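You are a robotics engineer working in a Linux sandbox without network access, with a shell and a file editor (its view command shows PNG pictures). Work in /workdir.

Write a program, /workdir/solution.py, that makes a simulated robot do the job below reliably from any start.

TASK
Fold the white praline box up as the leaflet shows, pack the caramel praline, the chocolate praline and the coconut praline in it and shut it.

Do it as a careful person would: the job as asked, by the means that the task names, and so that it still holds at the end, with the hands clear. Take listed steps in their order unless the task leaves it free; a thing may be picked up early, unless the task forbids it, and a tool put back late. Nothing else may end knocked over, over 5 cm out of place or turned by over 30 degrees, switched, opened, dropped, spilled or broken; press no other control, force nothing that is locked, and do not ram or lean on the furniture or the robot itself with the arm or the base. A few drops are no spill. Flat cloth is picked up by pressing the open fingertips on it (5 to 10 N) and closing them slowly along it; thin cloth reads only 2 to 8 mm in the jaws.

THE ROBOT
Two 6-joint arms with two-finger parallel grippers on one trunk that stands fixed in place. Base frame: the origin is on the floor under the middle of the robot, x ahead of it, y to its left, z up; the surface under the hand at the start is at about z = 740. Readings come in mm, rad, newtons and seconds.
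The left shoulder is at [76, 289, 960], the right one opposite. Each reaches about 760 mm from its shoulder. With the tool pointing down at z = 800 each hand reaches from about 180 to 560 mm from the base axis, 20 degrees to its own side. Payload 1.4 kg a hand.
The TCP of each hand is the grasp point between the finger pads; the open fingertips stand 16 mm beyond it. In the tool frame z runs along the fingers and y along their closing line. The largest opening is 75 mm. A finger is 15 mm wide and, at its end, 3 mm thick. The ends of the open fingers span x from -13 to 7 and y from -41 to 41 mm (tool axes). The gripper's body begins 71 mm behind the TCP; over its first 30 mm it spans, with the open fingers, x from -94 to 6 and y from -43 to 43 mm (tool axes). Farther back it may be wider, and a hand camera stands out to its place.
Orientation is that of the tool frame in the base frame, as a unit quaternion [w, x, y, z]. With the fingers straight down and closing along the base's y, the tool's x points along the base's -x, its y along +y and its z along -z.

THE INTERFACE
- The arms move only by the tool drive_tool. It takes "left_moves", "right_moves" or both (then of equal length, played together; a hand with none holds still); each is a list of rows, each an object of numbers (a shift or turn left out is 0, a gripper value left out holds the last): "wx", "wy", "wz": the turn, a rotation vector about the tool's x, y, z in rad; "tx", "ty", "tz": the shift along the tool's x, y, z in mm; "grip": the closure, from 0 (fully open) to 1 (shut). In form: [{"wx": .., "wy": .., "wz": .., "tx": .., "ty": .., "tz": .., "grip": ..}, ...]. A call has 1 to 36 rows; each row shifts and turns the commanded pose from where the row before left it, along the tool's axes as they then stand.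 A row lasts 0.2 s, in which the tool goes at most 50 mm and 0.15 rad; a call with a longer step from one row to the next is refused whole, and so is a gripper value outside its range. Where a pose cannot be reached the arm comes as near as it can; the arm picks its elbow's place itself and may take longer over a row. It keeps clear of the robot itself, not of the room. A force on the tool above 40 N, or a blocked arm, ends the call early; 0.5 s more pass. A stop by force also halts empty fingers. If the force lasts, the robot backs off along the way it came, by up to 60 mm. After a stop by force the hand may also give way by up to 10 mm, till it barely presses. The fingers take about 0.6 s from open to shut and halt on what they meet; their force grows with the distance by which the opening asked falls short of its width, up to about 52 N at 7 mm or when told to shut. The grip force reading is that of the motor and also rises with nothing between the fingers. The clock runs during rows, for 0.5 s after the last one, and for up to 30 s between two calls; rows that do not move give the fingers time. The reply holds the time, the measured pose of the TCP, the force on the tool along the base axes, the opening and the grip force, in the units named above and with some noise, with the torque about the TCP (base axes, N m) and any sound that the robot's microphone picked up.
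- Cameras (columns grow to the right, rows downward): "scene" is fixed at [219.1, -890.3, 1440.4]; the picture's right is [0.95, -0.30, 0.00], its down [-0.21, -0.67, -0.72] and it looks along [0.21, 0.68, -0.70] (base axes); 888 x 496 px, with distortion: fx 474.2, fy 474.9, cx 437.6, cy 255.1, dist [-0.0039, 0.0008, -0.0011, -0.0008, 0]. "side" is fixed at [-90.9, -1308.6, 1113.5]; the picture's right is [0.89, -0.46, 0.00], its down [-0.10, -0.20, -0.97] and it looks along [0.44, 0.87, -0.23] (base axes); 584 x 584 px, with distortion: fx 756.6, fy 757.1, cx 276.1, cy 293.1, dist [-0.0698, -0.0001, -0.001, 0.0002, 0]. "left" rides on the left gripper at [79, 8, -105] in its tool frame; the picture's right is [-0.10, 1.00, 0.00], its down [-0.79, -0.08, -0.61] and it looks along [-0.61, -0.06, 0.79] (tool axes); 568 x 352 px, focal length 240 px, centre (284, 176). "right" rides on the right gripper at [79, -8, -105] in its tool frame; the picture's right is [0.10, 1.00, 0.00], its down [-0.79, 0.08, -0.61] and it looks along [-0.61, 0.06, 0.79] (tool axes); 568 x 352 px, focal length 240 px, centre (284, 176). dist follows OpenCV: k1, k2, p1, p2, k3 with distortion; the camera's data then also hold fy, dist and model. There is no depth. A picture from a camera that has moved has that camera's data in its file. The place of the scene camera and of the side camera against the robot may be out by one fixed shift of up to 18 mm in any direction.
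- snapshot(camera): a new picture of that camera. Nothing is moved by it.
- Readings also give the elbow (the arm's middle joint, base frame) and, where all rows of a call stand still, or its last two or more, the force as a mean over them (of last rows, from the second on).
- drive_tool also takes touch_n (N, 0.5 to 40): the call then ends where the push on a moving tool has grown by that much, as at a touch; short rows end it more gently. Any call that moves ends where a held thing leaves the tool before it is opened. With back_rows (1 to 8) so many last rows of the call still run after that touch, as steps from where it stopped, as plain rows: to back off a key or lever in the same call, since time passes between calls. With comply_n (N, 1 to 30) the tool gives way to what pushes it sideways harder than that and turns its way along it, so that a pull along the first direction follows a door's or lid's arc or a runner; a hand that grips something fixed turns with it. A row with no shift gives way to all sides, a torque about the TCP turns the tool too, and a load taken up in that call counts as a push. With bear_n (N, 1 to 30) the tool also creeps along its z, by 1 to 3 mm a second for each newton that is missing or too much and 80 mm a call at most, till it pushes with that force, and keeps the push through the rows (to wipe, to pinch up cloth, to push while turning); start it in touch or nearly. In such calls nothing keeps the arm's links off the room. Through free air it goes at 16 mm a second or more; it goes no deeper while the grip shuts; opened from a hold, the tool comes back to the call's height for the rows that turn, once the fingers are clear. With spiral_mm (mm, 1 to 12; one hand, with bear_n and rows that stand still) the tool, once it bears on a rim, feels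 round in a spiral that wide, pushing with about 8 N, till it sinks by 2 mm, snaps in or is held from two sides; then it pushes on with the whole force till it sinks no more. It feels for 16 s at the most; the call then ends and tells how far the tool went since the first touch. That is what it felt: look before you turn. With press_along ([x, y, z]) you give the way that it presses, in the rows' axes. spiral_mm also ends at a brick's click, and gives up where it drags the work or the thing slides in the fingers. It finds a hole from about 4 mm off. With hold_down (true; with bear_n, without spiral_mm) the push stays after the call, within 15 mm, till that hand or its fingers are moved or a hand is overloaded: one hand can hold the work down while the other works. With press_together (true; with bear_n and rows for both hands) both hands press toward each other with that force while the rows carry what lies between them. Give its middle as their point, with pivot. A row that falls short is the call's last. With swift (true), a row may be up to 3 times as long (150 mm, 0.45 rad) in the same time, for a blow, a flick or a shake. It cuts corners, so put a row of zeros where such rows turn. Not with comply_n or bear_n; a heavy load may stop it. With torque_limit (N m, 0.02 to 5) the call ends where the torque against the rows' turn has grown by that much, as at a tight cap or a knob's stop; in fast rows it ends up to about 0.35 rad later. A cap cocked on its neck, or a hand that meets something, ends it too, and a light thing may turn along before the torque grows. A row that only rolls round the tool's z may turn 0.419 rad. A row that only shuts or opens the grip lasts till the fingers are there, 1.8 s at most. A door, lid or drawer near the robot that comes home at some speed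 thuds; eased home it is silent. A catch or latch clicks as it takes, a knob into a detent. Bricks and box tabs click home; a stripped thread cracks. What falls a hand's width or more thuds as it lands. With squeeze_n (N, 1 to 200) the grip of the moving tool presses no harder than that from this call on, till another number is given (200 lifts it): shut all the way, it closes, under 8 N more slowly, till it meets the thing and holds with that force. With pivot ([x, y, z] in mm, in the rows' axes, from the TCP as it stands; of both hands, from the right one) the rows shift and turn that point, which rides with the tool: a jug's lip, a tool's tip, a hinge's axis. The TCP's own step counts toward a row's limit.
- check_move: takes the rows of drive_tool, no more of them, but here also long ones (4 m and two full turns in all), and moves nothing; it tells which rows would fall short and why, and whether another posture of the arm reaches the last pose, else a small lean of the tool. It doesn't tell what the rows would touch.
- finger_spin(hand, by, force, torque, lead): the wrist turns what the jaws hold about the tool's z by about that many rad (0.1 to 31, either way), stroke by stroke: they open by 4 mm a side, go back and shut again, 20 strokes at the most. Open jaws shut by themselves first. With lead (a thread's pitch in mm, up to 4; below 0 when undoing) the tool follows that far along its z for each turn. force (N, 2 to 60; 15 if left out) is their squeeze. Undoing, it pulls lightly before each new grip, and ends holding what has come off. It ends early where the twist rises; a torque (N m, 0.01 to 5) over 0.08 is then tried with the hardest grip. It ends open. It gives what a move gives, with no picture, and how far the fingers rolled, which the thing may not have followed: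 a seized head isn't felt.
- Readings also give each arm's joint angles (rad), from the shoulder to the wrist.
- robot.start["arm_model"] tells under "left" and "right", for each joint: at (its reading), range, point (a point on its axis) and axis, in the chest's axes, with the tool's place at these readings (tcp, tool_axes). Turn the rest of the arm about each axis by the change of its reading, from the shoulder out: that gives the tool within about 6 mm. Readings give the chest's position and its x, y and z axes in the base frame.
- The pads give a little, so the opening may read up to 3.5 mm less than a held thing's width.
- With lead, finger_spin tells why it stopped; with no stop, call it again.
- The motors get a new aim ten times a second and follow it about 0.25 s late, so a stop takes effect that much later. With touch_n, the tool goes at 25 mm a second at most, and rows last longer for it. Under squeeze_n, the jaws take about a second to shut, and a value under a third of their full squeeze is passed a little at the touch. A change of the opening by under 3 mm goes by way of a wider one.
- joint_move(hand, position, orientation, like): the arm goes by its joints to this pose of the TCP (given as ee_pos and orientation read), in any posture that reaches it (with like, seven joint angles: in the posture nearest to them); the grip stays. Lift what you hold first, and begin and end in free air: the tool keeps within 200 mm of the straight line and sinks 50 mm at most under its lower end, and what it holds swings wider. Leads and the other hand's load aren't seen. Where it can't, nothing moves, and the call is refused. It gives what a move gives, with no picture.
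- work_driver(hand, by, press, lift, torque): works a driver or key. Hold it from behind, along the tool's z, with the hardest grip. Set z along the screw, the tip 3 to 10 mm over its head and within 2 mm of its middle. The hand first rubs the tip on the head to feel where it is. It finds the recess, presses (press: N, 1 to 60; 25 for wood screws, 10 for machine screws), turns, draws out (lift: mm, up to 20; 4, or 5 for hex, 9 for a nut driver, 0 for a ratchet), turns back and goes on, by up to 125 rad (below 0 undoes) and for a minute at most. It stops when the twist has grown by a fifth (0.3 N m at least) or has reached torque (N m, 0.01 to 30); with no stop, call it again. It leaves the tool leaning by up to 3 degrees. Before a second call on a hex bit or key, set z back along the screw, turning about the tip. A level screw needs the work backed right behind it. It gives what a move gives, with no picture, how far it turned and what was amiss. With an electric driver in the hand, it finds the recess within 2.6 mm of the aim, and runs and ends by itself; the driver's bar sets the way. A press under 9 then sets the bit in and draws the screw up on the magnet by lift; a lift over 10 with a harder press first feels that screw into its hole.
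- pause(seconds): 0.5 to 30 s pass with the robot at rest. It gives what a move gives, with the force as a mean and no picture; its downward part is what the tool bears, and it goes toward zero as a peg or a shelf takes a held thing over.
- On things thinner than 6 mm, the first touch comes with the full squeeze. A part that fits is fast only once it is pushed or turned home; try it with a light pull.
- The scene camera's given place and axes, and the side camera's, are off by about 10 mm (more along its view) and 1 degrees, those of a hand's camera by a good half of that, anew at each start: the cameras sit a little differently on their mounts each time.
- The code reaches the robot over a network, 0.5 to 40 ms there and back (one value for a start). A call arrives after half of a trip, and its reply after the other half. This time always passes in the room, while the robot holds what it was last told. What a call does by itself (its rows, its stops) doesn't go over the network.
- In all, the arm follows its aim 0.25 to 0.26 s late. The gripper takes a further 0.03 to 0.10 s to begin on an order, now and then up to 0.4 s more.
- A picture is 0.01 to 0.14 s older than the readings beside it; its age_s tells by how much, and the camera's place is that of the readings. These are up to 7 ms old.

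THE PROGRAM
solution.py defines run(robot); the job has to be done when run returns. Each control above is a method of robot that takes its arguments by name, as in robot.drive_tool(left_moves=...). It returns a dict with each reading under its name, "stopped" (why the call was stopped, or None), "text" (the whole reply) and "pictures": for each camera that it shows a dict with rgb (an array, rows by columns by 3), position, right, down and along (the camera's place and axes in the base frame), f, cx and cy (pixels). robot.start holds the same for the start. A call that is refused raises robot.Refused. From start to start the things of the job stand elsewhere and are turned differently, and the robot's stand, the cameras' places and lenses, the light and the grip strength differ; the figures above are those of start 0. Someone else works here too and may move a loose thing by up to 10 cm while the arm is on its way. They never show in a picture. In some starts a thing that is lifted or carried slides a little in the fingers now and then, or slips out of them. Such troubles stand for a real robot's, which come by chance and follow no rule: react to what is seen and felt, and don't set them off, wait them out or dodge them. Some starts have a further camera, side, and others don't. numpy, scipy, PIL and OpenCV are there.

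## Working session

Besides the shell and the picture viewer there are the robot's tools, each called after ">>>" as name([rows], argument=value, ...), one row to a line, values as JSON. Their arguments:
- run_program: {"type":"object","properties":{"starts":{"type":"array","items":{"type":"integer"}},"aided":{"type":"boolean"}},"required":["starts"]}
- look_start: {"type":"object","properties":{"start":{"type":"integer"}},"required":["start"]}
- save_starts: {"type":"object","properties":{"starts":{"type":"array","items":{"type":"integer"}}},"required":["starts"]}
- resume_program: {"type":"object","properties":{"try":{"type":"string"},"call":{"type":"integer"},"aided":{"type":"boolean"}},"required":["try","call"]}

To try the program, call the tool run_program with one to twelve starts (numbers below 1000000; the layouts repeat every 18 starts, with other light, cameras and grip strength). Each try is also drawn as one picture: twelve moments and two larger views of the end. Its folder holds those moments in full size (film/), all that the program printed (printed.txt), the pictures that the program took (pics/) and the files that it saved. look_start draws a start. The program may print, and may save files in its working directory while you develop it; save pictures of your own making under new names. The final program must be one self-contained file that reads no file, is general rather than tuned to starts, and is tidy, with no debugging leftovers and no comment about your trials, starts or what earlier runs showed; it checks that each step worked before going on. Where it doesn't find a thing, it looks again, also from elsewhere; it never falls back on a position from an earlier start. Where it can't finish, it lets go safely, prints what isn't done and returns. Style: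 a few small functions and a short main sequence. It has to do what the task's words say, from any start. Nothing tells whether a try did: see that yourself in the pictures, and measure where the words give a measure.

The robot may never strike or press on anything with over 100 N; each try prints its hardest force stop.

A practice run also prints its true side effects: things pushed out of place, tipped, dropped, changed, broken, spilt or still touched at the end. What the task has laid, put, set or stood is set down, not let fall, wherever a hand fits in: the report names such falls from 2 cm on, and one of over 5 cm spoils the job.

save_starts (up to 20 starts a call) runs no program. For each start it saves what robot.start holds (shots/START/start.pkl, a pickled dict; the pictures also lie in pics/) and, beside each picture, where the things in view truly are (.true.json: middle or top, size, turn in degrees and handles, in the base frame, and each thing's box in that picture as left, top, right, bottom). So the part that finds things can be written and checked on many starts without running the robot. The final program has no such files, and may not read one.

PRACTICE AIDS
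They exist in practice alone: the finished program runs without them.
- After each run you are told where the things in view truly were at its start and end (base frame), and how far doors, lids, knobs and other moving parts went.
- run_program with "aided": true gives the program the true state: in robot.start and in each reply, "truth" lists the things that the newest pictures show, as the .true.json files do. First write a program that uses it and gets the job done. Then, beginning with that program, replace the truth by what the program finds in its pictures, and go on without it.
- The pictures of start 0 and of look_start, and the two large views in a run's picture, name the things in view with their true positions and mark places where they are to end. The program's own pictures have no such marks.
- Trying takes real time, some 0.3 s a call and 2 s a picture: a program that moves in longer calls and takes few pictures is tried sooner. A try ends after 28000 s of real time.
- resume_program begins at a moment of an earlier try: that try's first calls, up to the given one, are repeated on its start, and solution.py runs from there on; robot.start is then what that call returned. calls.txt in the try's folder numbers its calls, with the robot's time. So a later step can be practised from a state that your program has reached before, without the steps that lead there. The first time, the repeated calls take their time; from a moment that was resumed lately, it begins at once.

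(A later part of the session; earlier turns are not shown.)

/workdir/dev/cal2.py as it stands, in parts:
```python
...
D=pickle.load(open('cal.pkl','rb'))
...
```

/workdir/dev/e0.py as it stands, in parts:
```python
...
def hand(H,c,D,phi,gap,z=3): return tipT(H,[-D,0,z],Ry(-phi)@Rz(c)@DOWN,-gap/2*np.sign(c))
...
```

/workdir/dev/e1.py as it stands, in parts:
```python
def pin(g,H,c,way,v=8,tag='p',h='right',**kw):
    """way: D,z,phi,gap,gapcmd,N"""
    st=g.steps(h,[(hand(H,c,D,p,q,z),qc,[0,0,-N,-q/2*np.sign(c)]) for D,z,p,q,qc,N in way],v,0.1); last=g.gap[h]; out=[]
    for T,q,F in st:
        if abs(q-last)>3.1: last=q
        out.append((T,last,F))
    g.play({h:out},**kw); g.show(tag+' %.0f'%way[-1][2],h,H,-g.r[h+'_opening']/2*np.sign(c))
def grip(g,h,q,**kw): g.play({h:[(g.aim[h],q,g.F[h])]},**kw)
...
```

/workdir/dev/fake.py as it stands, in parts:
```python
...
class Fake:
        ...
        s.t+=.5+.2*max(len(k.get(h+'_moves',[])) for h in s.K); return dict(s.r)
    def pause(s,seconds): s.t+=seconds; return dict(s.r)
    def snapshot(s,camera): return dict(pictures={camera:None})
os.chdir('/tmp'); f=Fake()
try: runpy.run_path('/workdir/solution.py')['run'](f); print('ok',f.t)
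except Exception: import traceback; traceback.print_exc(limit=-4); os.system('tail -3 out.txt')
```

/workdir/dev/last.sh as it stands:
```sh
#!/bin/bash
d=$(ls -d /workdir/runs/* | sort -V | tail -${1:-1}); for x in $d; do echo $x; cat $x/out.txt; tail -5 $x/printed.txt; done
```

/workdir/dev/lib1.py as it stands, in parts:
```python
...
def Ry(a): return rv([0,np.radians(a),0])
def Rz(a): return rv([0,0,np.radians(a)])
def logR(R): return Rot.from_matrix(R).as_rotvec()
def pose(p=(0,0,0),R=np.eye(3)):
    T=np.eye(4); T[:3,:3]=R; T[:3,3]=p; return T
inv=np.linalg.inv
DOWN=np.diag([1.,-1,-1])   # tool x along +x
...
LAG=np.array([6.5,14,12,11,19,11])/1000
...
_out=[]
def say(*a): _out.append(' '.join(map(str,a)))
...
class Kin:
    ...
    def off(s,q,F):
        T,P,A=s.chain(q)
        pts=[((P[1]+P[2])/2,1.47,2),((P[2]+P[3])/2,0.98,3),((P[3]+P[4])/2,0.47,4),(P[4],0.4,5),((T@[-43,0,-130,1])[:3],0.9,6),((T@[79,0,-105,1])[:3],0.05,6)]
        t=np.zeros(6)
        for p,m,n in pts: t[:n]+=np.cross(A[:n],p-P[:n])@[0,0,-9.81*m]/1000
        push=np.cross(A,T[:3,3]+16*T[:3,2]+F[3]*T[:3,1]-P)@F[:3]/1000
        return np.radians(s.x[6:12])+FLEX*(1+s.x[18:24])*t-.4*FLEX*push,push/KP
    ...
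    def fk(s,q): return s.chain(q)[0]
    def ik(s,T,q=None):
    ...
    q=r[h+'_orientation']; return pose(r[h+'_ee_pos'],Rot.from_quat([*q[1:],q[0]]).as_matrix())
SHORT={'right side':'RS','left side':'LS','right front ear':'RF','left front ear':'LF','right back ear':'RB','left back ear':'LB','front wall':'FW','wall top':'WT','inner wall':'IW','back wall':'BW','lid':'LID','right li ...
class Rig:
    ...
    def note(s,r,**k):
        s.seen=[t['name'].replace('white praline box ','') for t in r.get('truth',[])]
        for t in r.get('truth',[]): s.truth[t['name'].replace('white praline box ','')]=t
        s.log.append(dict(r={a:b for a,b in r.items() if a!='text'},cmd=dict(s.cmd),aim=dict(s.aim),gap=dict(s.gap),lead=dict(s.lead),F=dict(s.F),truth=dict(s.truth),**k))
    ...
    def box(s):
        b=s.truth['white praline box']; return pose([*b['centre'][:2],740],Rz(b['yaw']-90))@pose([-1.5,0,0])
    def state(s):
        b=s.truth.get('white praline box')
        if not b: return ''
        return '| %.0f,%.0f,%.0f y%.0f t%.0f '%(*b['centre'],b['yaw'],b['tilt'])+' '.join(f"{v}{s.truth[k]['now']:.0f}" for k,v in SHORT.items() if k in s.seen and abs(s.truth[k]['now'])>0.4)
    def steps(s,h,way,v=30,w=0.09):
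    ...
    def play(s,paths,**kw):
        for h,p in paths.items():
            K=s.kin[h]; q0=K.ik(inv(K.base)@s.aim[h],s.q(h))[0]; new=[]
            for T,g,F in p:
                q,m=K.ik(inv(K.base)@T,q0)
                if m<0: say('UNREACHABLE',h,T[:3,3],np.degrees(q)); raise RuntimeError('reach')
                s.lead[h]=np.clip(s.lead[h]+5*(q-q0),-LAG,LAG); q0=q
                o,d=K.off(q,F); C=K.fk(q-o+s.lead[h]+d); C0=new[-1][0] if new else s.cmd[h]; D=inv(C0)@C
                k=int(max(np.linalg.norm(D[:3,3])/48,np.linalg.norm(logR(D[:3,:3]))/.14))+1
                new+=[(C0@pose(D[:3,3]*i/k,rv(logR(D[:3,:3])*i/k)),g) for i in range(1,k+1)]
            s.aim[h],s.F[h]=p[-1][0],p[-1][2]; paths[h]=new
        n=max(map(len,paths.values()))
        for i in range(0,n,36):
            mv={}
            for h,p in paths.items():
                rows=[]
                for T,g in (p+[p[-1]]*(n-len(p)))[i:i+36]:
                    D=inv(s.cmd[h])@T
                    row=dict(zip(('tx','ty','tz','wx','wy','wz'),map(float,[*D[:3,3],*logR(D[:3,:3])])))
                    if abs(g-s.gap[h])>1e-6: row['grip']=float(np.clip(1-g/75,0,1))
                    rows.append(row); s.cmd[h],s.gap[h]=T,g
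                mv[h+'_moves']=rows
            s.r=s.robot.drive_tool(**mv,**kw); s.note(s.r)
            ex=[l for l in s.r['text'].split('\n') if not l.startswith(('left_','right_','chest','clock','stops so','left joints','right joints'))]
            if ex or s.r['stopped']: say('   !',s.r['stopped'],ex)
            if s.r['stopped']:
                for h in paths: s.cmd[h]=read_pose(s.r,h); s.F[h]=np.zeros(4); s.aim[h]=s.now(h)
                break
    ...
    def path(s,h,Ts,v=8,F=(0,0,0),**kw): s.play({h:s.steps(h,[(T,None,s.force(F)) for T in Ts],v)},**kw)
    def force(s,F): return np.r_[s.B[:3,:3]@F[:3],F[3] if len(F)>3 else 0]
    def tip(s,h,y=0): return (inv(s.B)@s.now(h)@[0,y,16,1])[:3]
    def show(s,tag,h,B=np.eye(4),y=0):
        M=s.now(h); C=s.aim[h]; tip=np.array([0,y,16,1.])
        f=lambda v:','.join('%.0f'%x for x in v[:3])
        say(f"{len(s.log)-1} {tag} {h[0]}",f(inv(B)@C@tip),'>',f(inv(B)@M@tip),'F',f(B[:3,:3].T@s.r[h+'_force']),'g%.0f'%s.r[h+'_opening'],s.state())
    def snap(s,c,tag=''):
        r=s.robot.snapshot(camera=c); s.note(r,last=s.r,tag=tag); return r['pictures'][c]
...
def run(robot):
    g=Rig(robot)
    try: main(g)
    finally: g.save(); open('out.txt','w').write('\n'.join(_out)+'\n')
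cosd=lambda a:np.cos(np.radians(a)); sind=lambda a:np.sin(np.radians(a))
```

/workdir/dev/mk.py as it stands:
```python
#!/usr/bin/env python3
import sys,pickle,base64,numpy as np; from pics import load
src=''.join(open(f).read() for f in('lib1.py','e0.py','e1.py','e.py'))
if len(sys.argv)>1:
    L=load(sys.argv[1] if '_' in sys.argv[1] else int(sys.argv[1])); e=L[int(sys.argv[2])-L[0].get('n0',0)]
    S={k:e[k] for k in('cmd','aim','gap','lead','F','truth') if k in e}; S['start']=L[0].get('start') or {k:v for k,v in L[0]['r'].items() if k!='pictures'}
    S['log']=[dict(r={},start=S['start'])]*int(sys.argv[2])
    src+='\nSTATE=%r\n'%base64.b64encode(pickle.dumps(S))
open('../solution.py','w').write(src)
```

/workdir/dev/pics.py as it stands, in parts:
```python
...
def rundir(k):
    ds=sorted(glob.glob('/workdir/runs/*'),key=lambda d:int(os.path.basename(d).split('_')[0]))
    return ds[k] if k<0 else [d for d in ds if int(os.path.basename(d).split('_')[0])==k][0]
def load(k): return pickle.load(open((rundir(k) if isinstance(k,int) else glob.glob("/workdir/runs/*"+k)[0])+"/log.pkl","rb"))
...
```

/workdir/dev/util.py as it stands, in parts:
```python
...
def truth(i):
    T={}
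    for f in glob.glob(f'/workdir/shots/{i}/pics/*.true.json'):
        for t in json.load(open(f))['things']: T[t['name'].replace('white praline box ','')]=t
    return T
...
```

```bash
cd /workdir/dev; python3 - <<'E'
s=open('lib1.py').read()
s=s.replace("    def force(s,F)","""    def jump(s,h,T):
        K=s.kin[h]; q,m=K.ik(inv(K.base)@T)
        if m<0: say('UNREACHABLE',h,T[:3,3],np.degrees(q)); raise RuntimeError('reach')
        s.F[h]=np.zeros(4); q=q-K.off(q,s.F[h])[0]; s.lead[h]=np.clip(q-s.q(h),-LAG,LAG); C=K.fk(q+s.lead[h]); x=Rot.from_matrix(C[:3,:3]).as_quat()
        s.r=s.robot.joint_move(hand=h,position=list(map(float,C[:3,3])),orientation=[float(x[3]),*map(float,x[:3])],like=list(map(float,np.insert(q,2,0))))
        s.cmd[h],s.aim[h]=C,T; s.note(s.r); s.show('jump',h,s.B)
    def force(s,F)""")
s=s.replace("if ex or s.r['stopped']: say('   !',s.r['stopped'],ex)","if ex or s.r['stopped']:\n                say('   !',s.r['stopped'],ex)\n                if 'out of reach' in s.r['text'] or 'blocked' in s.r['text']: raise RuntimeError('lost')")
s=s.replace("    try: main(g)\n","    try: main(g)\n    except Exception: import traceback; say(traceback.format_exc().split('\\n')[-2],[f.lineno for f in traceback.extract_tb(__import__('sys').exc_info()[2])])\n")
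s=s.replace("'left lid wing':'LW'","'left lid wing':'LW','lid flap':'TF'")
s=s.replace("""return '| %.0f,%.0f,%.0f y%.0f t%.0f '%(*b['centre'],b['yaw'],b['tilt'])+' '.join(f"{v}{s.truth[k]['now']:.0f}" for k,v in SHORT.items() if k in s.seen and abs(s.truth[k]['now'])>0.4)""",
"""now=['%.0f,%.0f'%tuple(b['centre'][:2]),'y%.0f'%b['yaw'],'t%.0f'%b['tilt']]+[f"{v}{round(s.truth[k]['now'])}" for k,v in SHORT.items() if k in s.truth]
        old=getattr(s,'old',[v+'0' for v in SHORT.values()]); s.old=now; return '| '+' '.join(x for x in now if x not in old)""")
s=s.replace("""f(inv(B)@C@tip),'>',f(inv(B)@M@tip)""","""f(inv(B)@C@tip),'e',f(inv(B)@M@tip-inv(B)@C@tip)""").replace("','.join('%.0f'%x for x in v[:3])","','.join(str(round(x)) for x in v[:3])")
open('lib1.py','w').write(s)
s=open('fake.py').read()
s=s.replace("    def pause(","""    def check_move(s,**k): return dict(text='')
    def joint_move(s,hand,position,orientation,like):
        s.c[hand]=pose(position,Rot.from_quat([*orientation[1:],orientation[0]]).as_matrix()); s.r[hand+'_joint angles']=like; s.t+=3; return dict(s.r)
    def pause(""").replace("print('ok',f.t)","print('ok',f.t); os.system('tail -3 out.txt')")
open('fake.py','w').write(s)
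E
cat > e.py <<'E'
def probe(g,H,c,W,D,S,N,name,steps,h='right'):
    q=W+D+8
    g.jump(h,hand(H,c,D,-4,q,70)); pin(g,H,c,[(D,25,-4,q,q,0)],30); pin(g,H,c,[(D,2,-4,q,q,0),(D,2,-4,q,q,N)]); g.snap(h)
    pin(g,H,c,[(D,2,-4.5,q-7,q-7,N)],3); grip(g,h,0,squeeze_n=S); q=g.r[h+'_opening']; D=q-W+1; o=[(-4,q)]
    for p in steps:
        pin(g,H,c,[(D,3,p,q,0,N)]); _out.pop(); o.append((p,g.r[h+'_opening'],round(g.r[h+'_gripper_force']),g.truth[name]['now']))
        if o[-1][1]<q-10: break
    say(name,'S',S,o); g.snap(h); g.gap[h]=g.r[h+'_opening']
    pin(g,H,c,[(D,3,p,q+8,q+8,8),(D,3,10,70,70,6),(D,65,5,70,70,0)],20,squeeze_n=200)
def sweep(g,h,y,z,R):
    T=pose([330,y,z],R); D=inv(g.cmd[h])@T; d=R.T@[-6,0,0]
    rows=[dict(zip(('tx','ty','tz','wx','wy','wz'),map(float,[*D[:3,3],*logR(D[:3,:3])])))]+[dict(zip(('tx','ty','tz'),map(float,d)))]*30
    r=g.robot.check_move(**{h+'_moves':rows}); return r['text']
def main(g):
    h='right'; HH=lambda p,a:g.box()@pose([*p,0],Rz(a)); st=(-2,0,3,6,10,14,18)
    probe(g,HH([-250,-91.8],-90),90,42,6,18,22,'left lid wing',st)
    probe(g,HH([-250,-91.8],-90),90,42,3,18,22,'left lid wing',st)
    probe(g,HH([-342.5,0],180),-90,41,6,12,22,'lid flap',st)
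    probe(g,HH([-342.5,0],180),-90,41,3,18,22,'lid flap',st)
    probe(g,HH([160,20],0),90,47,9,26,28,'inner wall',st)
    g.jump(h,pose([330,-200,850],Rz(180)@DOWN))
    res={}
    for y in(-300,-150,0):
        for z in(756,700):
            for t in(0,15,30):
                res[y,z,t]=sweep(g,h,y,z,Ry(-t)@Rz(-90)@DOWN)
    pickle.dump(res,open('res.pkl','wb'))
E
./mk.py 18 76; python3 fake.py 18 76
```

```text
   ! None ['']
   ! None ['']
KeyError: 'lid flap' [136, 209, 197]
ok 38.499999999999986
```

>>> resume_program(try="018_start13", call=76, aided=true)

```text
start 13: the program ran to its end; ended at 206 s after 94 calls; force stops 1, the hardest at 40 N; side effects: none; picture: runs/020_start13/film.png
truly, at the start (base frame, mm): white praline box middle [404.0, -51.0, 741.0], turned 179.0 degrees; caramel praline middle [478.0, 294.0, 758.0], turned -86.0 degrees; white praline box inside top [404.0, -53.0, 743.0], turned 179.0 degrees; chocolate praline middle [398.0, 289.0, 758.0], turned -46.0 degrees; coconut praline middle [318.0, 283.0, 758.0], turned -6.0 degrees; white praline box right side middle [283.0, -50.0, 741.0], turned to 0.0 degrees (shut 90.0, open 0.0); praline board middle [398.0, 289.0, 745.0], turned 94.0 degrees; white praline box right front ear middle [284.0, 78.0, 741.0], turned to -0.0 degrees (shut 90.0, open 0.0); white praline box right back ear middle [281.0, -176.0, 741.0], turned to 0.0 degrees (shut 90.0, open 0.0); white praline box inner wall middle [406.0, 132.0, 741.0], turned to 0.0 degrees (shut 90.0, open 0.0); white praline box front wall middle [405.0, 76.0, 741.0], turned to -0.0 degrees (shut 90.0, open 0.0); white praline box wall top middle [406.0, 104.0, 741.0], turned to -0.0 degrees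 (shut 90.0, open 0.0); white praline box back wall middle [403.0, -178.0, 741.0], turned to -0.0 degrees (shut 90.0, open 0.0); white praline box left side middle [526.0, -52.0, 741.0], turned to 0.0 degrees (shut 90.0, open 0.0); white praline box right lid wing middle [290.0, -301.0, 741.0], turned to 0.0 degrees (shut 90.0, open 0.0); white praline box left front ear middle [527.0, 75.0, 741.0], turned to -0.0 degrees (shut 90.0, open 0.0)
truly, at the end (base frame, mm): white praline box middle [372.0, -160.0, 742.0], turned 176.0 degrees; caramel praline middle [478.0, 294.0, 758.0], turned -86.0 degrees; white praline box inside top [372.0, -161.0, 743.0], turned 176.0 degrees; chocolate praline middle [398.0, 289.0, 758.0], turned -46.0 degrees; coconut praline middle [318.0, 283.0, 758.0], turned -6.0 degrees; white praline box back wall middle [363.0, -286.0, 742.0], turned to -0.0 degrees (shut 90.0, open 0.0); white praline box right side middle [251.0, -151.0, 742.0], turned to 0.5 degrees (shut 90.0, open 0.0); white praline box right back ear middle [242.0, -277.0, 742.0], turned to 0.1 degrees (shut 90.0, open 0.0); white praline box left side middle [469.0, -167.0, 767.0], turned to 87.1 degrees (shut 90.0, open 0.0); white praline box left back ear middle [466.0, -292.0, 766.0], turned to -11.5 degrees (shut 90.0, open 0.0); white praline box front wall middle [381.0, -33.0, 742.0], turned to 0.3 degrees (shut 90.0, open 0.0); white praline box right front ear middle [260.0, -24.0, 742.0], turned to 0.2 degrees (shut 90.0, open 0.0); white praline box lid middle [354.0, -407.0, 741.0], turned to 0.0 degrees (shut 90.0, open 0.0); white praline box wall top middle [383.0, -5.0, 742.0], turned to 0.2 degrees (shut 90.0, open 0.0); white praline box right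 lid wing middle [243.0, -403.0, 742.0], turned to 0.4 degrees (shut 90.0, open 0.0); white praline box left front ear middle [484.0, -40.0, 766.0], turned to -11.2 degrees (shut 90.0, open 0.0)
truly, parts that move: white praline box right side turns from 90 (shut) to 0 (open) degrees: 0 at the start, 0 to 0.5 on the way, 0.5 at the end; white praline box right front ear turns from 90 (shut) to 0 (open) degrees: -0 at the start, -0 to 0.2 on the way, 0.2 at the end; white praline box right back ear turns from 90 (shut) to 0 (open) degrees: 0 at the start, 0 to 0.3 on the way, 0.1 at the end; white praline box inner wall turns from 90 (shut) to 0 (open) degrees: 0 at the start, 0 to 15.7 on the way, 2.7 at the end; white praline box front wall turns from 90 (shut) to 0 (open) degrees: -0 at the start, -0.3 to 0.3 on the way, 0.3 at the end; white praline box wall top turns from 90 (shut) to 0 (open) degrees: -0 at the start, -0 to 8.1 on the way, 0.2 at the end; white praline box back wall turns from 90 (shut) to 0 (open) degrees: -0 at the start, -0.5 to 0.1 on the way, -0 at the end; white praline box left side turns from 90 (shut) to 0 (open) degrees: 0 at the start, 0 to 87.7 on the way, 87.1 at the end
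```

```bash
cd /workdir/dev; ./last.sh; python3 -c "
import pickle; from pics import rundir
for k,v in pickle.load(open(rundir(-1)+'/res.pkl','rb')).items(): print(k,v[:170])"
```

```text
/workdir/runs/020_start13
77 jump r -250,-114,68 e -4,0,0 F 1,2,1 g28 | 376,-180 y175 t0 LS88 LF-11 LB-12
78 p -4 r -6,0,25 e -2,-3,-2 F -1,1,2 g56 | 
79 p -4 r -6,0,2 e -2,-4,2 F -8,1,25 g55 | 
81 p -4 r -6,0,2 e 5,-5,2 F 6,-1,21 g48 | 
left lid wing S 18 [(-4, 42.6), (-2, 42.4, 15, 2.2), (0, 42.2, 15, 4.4), (3, 42.1, 15, 7.5), (6, 42.0, 14, 10.7), (10, 42.1, 16, 14.7), (14, 41.9, 16, 19.0), (18, 30.3, 0, 3.5)]
91 p 5 r -2,0,65 e 0,0,-2 F 0,0,-3 g70 | 
92 jump r -250,-115,68 e 0,-1,1 F 0,-1,0 g70 | 
93 p -4 r -3,0,25 e -1,-1,-1 F -1,1,2 g53 | 
94 p -4 r -3,0,2 e -1,-1,2 F -5,2,26 g52 | 
96 p -4 r -3,0,2 e 4,-2,1 F 3,0,21 g46 | 377,-180
left lid wing S 18 [(-4, 40.6), (-2, 40.5, 15, 6.6), (0, 40.5, 15, 8.7), (3, 40.4, 14, 11.6), (6, 40.5, 18, 14.8), (10, 39.9, 16, 18.4), (14, 39.9, 15, 22.9), (18, 39.5, 14, 27.0)]
106 p 5 r 1,0,65 e -1,1,-3 F -1,0,-4 g70 | 374,-179 y174 LS87 LW9
107 jump r -363,8,68 e 1,3,-3 F -4,-6,-1 g70 | 
108 p -4 r -6,0,25 e 0,-1,-1 F -1,-3,3 g55 | 
109 p -4 r -6,0,2 e 1,-2,1 F -4,1,27 g54 | 
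111 p -4 r -6,0,2 e 2,-1,1 F 2,2,23 g48 | 374,-182
lid flap S 12 [(-4, 46.9), (-2, 46.7, 14, 2.9), (0, 46.8, 13, 5.3), (3, 46.7, 12, 8.6), (6, 46.5, 12, 12.2), (10, 46.4, 10, 16.6), (14, 46.0, 8, 21.6), (18, 43.3, 10, 25.6)]
121 p 5 r -7,0,65 e 0,0,0 F 2,5,-2 g70 | 376,-166 y175 TF6
122 jump r -351,1,68 e 0,-1,0 F 1,-1,0 g70 | 
123 p -4 r -3,0,25 e -2,-1,-1 F -1,0,3 g52 | 
124 p -4 r -3,0,2 e -1,-1,2 F -2,1,26 g52 | 
126 p -4 r -3,0,2 e 3,1,2 F 1,2,24 g46 | 376,-168
lid flap S 18 [(-4, 42.9), (-2, 42.7, 15, 8.7), (0, 42.6, 17, 11.1), (3, 42.7, 16, 14.2), (6, 42.4, 14, 17.3), (10, 39.5, 16, 21.9), (14, 39.2, 15, 25.5), (18, 39.1, 14, 29.6)]
136 p 5 r -3,0,65 e 0,0,1 F 0,1,-4 g70 | 372,-160 y176 TF11
137 jump r 202,29,68 e 5,4,1 F -3,2,0 g70 | 
138 p -4 r -9,0,25 e 4,4,-1 F 0,0,3 g64 | 
139 p -4 r -9,0,2 e 5,8,0 F -4,2,29 g63 | 
141 p -4 r -9,0,2 e 5,6,0 F 3,-1,27 g57 | 372,-158
inner wall S 26 [(-4, 50.9), (-2, 50.9, 21, 1.8), (0, 50.9, 22, 3.6), (3, 50.8, 22, 6.4), (6, 50.7, 21, 8.6), (10, 50.6, 23, 10.6), (14, 50.3, 22, 13.0), (18, 50.3, 23, 15.7)]
   ! stopped in row 2 (right hand): the force on the tool passed its limit at 40 N (the readings are from after the stop); the commanded pose is now the measured one ['stopped in row 2 (right hand): the force on the tool passed its limit at 40 N (the readings are from after the stop); the commanded pose is now the measured one']
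151 p 5 r 7,7,8 e 0,0,0 F 2,-1,1 g40 | 372,-160 WT0 IW3
152 jump r -22,44,94 e -5,2,0 F 2,-5,0 g42 | 
(-300, 756, 0) right hand would fall short: row 22, 23, 24, 25, 26, 27, 28, 29, 30, 31 (row 22: the arm would meet the robot's body; short by 8.0 mm and 0.0 rad; no clear posture reache
(-300, 756, 15) right hand would fall short: row 19, 20, 21, 22, 23, 24, 25, 26, 27, 28, 29, 30, 31 (row 19: the arm would meet the robot's body; short by 7.0 mm and 0.0 rad; no clear po
(-300, 756, 30) right hand would fall short: row 11, 12, 13, 14, 15, 16, 17, 18, 19, 20, 21, 22, 23, 24, 25, 26, 27, 28, 29, 30, 31 (row 11: joint 3 at its end (1 is at the shoulder); sh
(-300, 700, 0) right hand would fall short: row 25, 26, 27, 28, 29, 30, 31 (row 25: the arm would meet the robot's body; short by 7.0 mm and 0.0 rad; no clear posture reaches the last p
(-300, 700, 15) right hand would fall short: row 18, 19, 20, 21, 22, 23, 24, 25, 26, 27, 28, 29, 30, 31 (row 18: the arm would meet the robot's body; short by 8.0 mm and 0.0 rad; no clea
(-300, 700, 30) right hand would fall short: row 10, 11, 12, 13, 14, 15, 16, 17, 18, 19, 20, 21, 22, 23, 24, 25, 26, 27, 28, 29, 30, 31 (row 10: the arm would meet the robot's body; shor
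(-150, 756, 0) right hand would fall short: row 22, 23, 24, 25, 26, 27, 28, 29, 30, 31 (row 22: the arm would meet the robot's body; short by 8.0 mm and 0.0 rad; no clear posture reache
(-150, 756, 15) right hand would fall short: row 19, 20, 21, 22, 23, 24, 25, 26, 27, 28, 29, 30, 31 (row 19: the arm would meet the robot's body; short by 7.0 mm and 0.0 rad; no clear po
(-150, 756, 30) right hand would fall short: row 14, 15, 16, 17, 18, 19, 20, 21, 22, 23, 24, 25, 26, 27, 28, 29, 30, 31 (row 14: the arm would meet the robot's body; short by 3.0 mm and 
(-150, 700, 0) right hand would fall short: row 25, 26, 27, 28, 29, 30, 31 (row 25: the arm would meet the robot's body; short by 7.0 mm and 0.0 rad; no clear posture reaches the last p
(-150, 700, 15) right hand would fall short: row 18, 19, 20, 21, 22, 23, 24, 25, 26, 27, 28, 29, 30, 31 (row 18: the arm would meet the robot's body; short by 8.0 mm and 0.0 rad; no clea
(-150, 700, 30) right hand would fall short: row 10, 11, 12, 13, 14, 15, 16, 17, 18, 19, 20, 21, 22, 23, 24, 25, 26, 27, 28, 29, 30, 31 (row 10: the arm would meet the robot's body; shor
(0, 756, 0) right hand would fall short: row 22, 23, 24, 25, 26, 27, 28, 29, 30, 31 (row 22: the arm would meet the robot's body; short by 8.0 mm and 0.0 rad; no clear posture reache
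(0, 756, 15) right hand would fall short: row 19, 20, 21, 22, 23, 24, 25, 26, 27, 28, 29, 30, 31 (row 19: the arm would meet the robot's body; short by 7.0 mm and 0.0 rad; no clear po
(0, 756, 30) right hand would fall short: row 15, 16, 17, 18, 19, 20, 21, 22, 23, 24, 25, 26, 27, 28, 29, 30, 31 (row 15: the arm would meet the robot's body; short by 9.0 mm and 0.0 
(0, 700, 0) right hand would fall short: row 25, 26, 27, 28, 29, 30, 31 (row 25: the arm would meet the robot's body; short by 7.0 mm and 0.0 rad; no clear posture reaches the last p
(0, 700, 15) right hand would fall short: row 18, 19, 20, 21, 22, 23, 24, 25, 26, 27, 28, 29, 30, 31 (row 18: the arm would meet the robot's body; short by 7.0 mm and 0.0 rad; no clea
(0, 700, 30) right hand would fall short: row 10, 11, 12, 13, 14, 15, 16, 17, 18, 19, 20, 21, 22, 23, 24, 25, 26, 27, 28, 29, 30, 31 (row 10: the arm would meet the robot's body; shor
```

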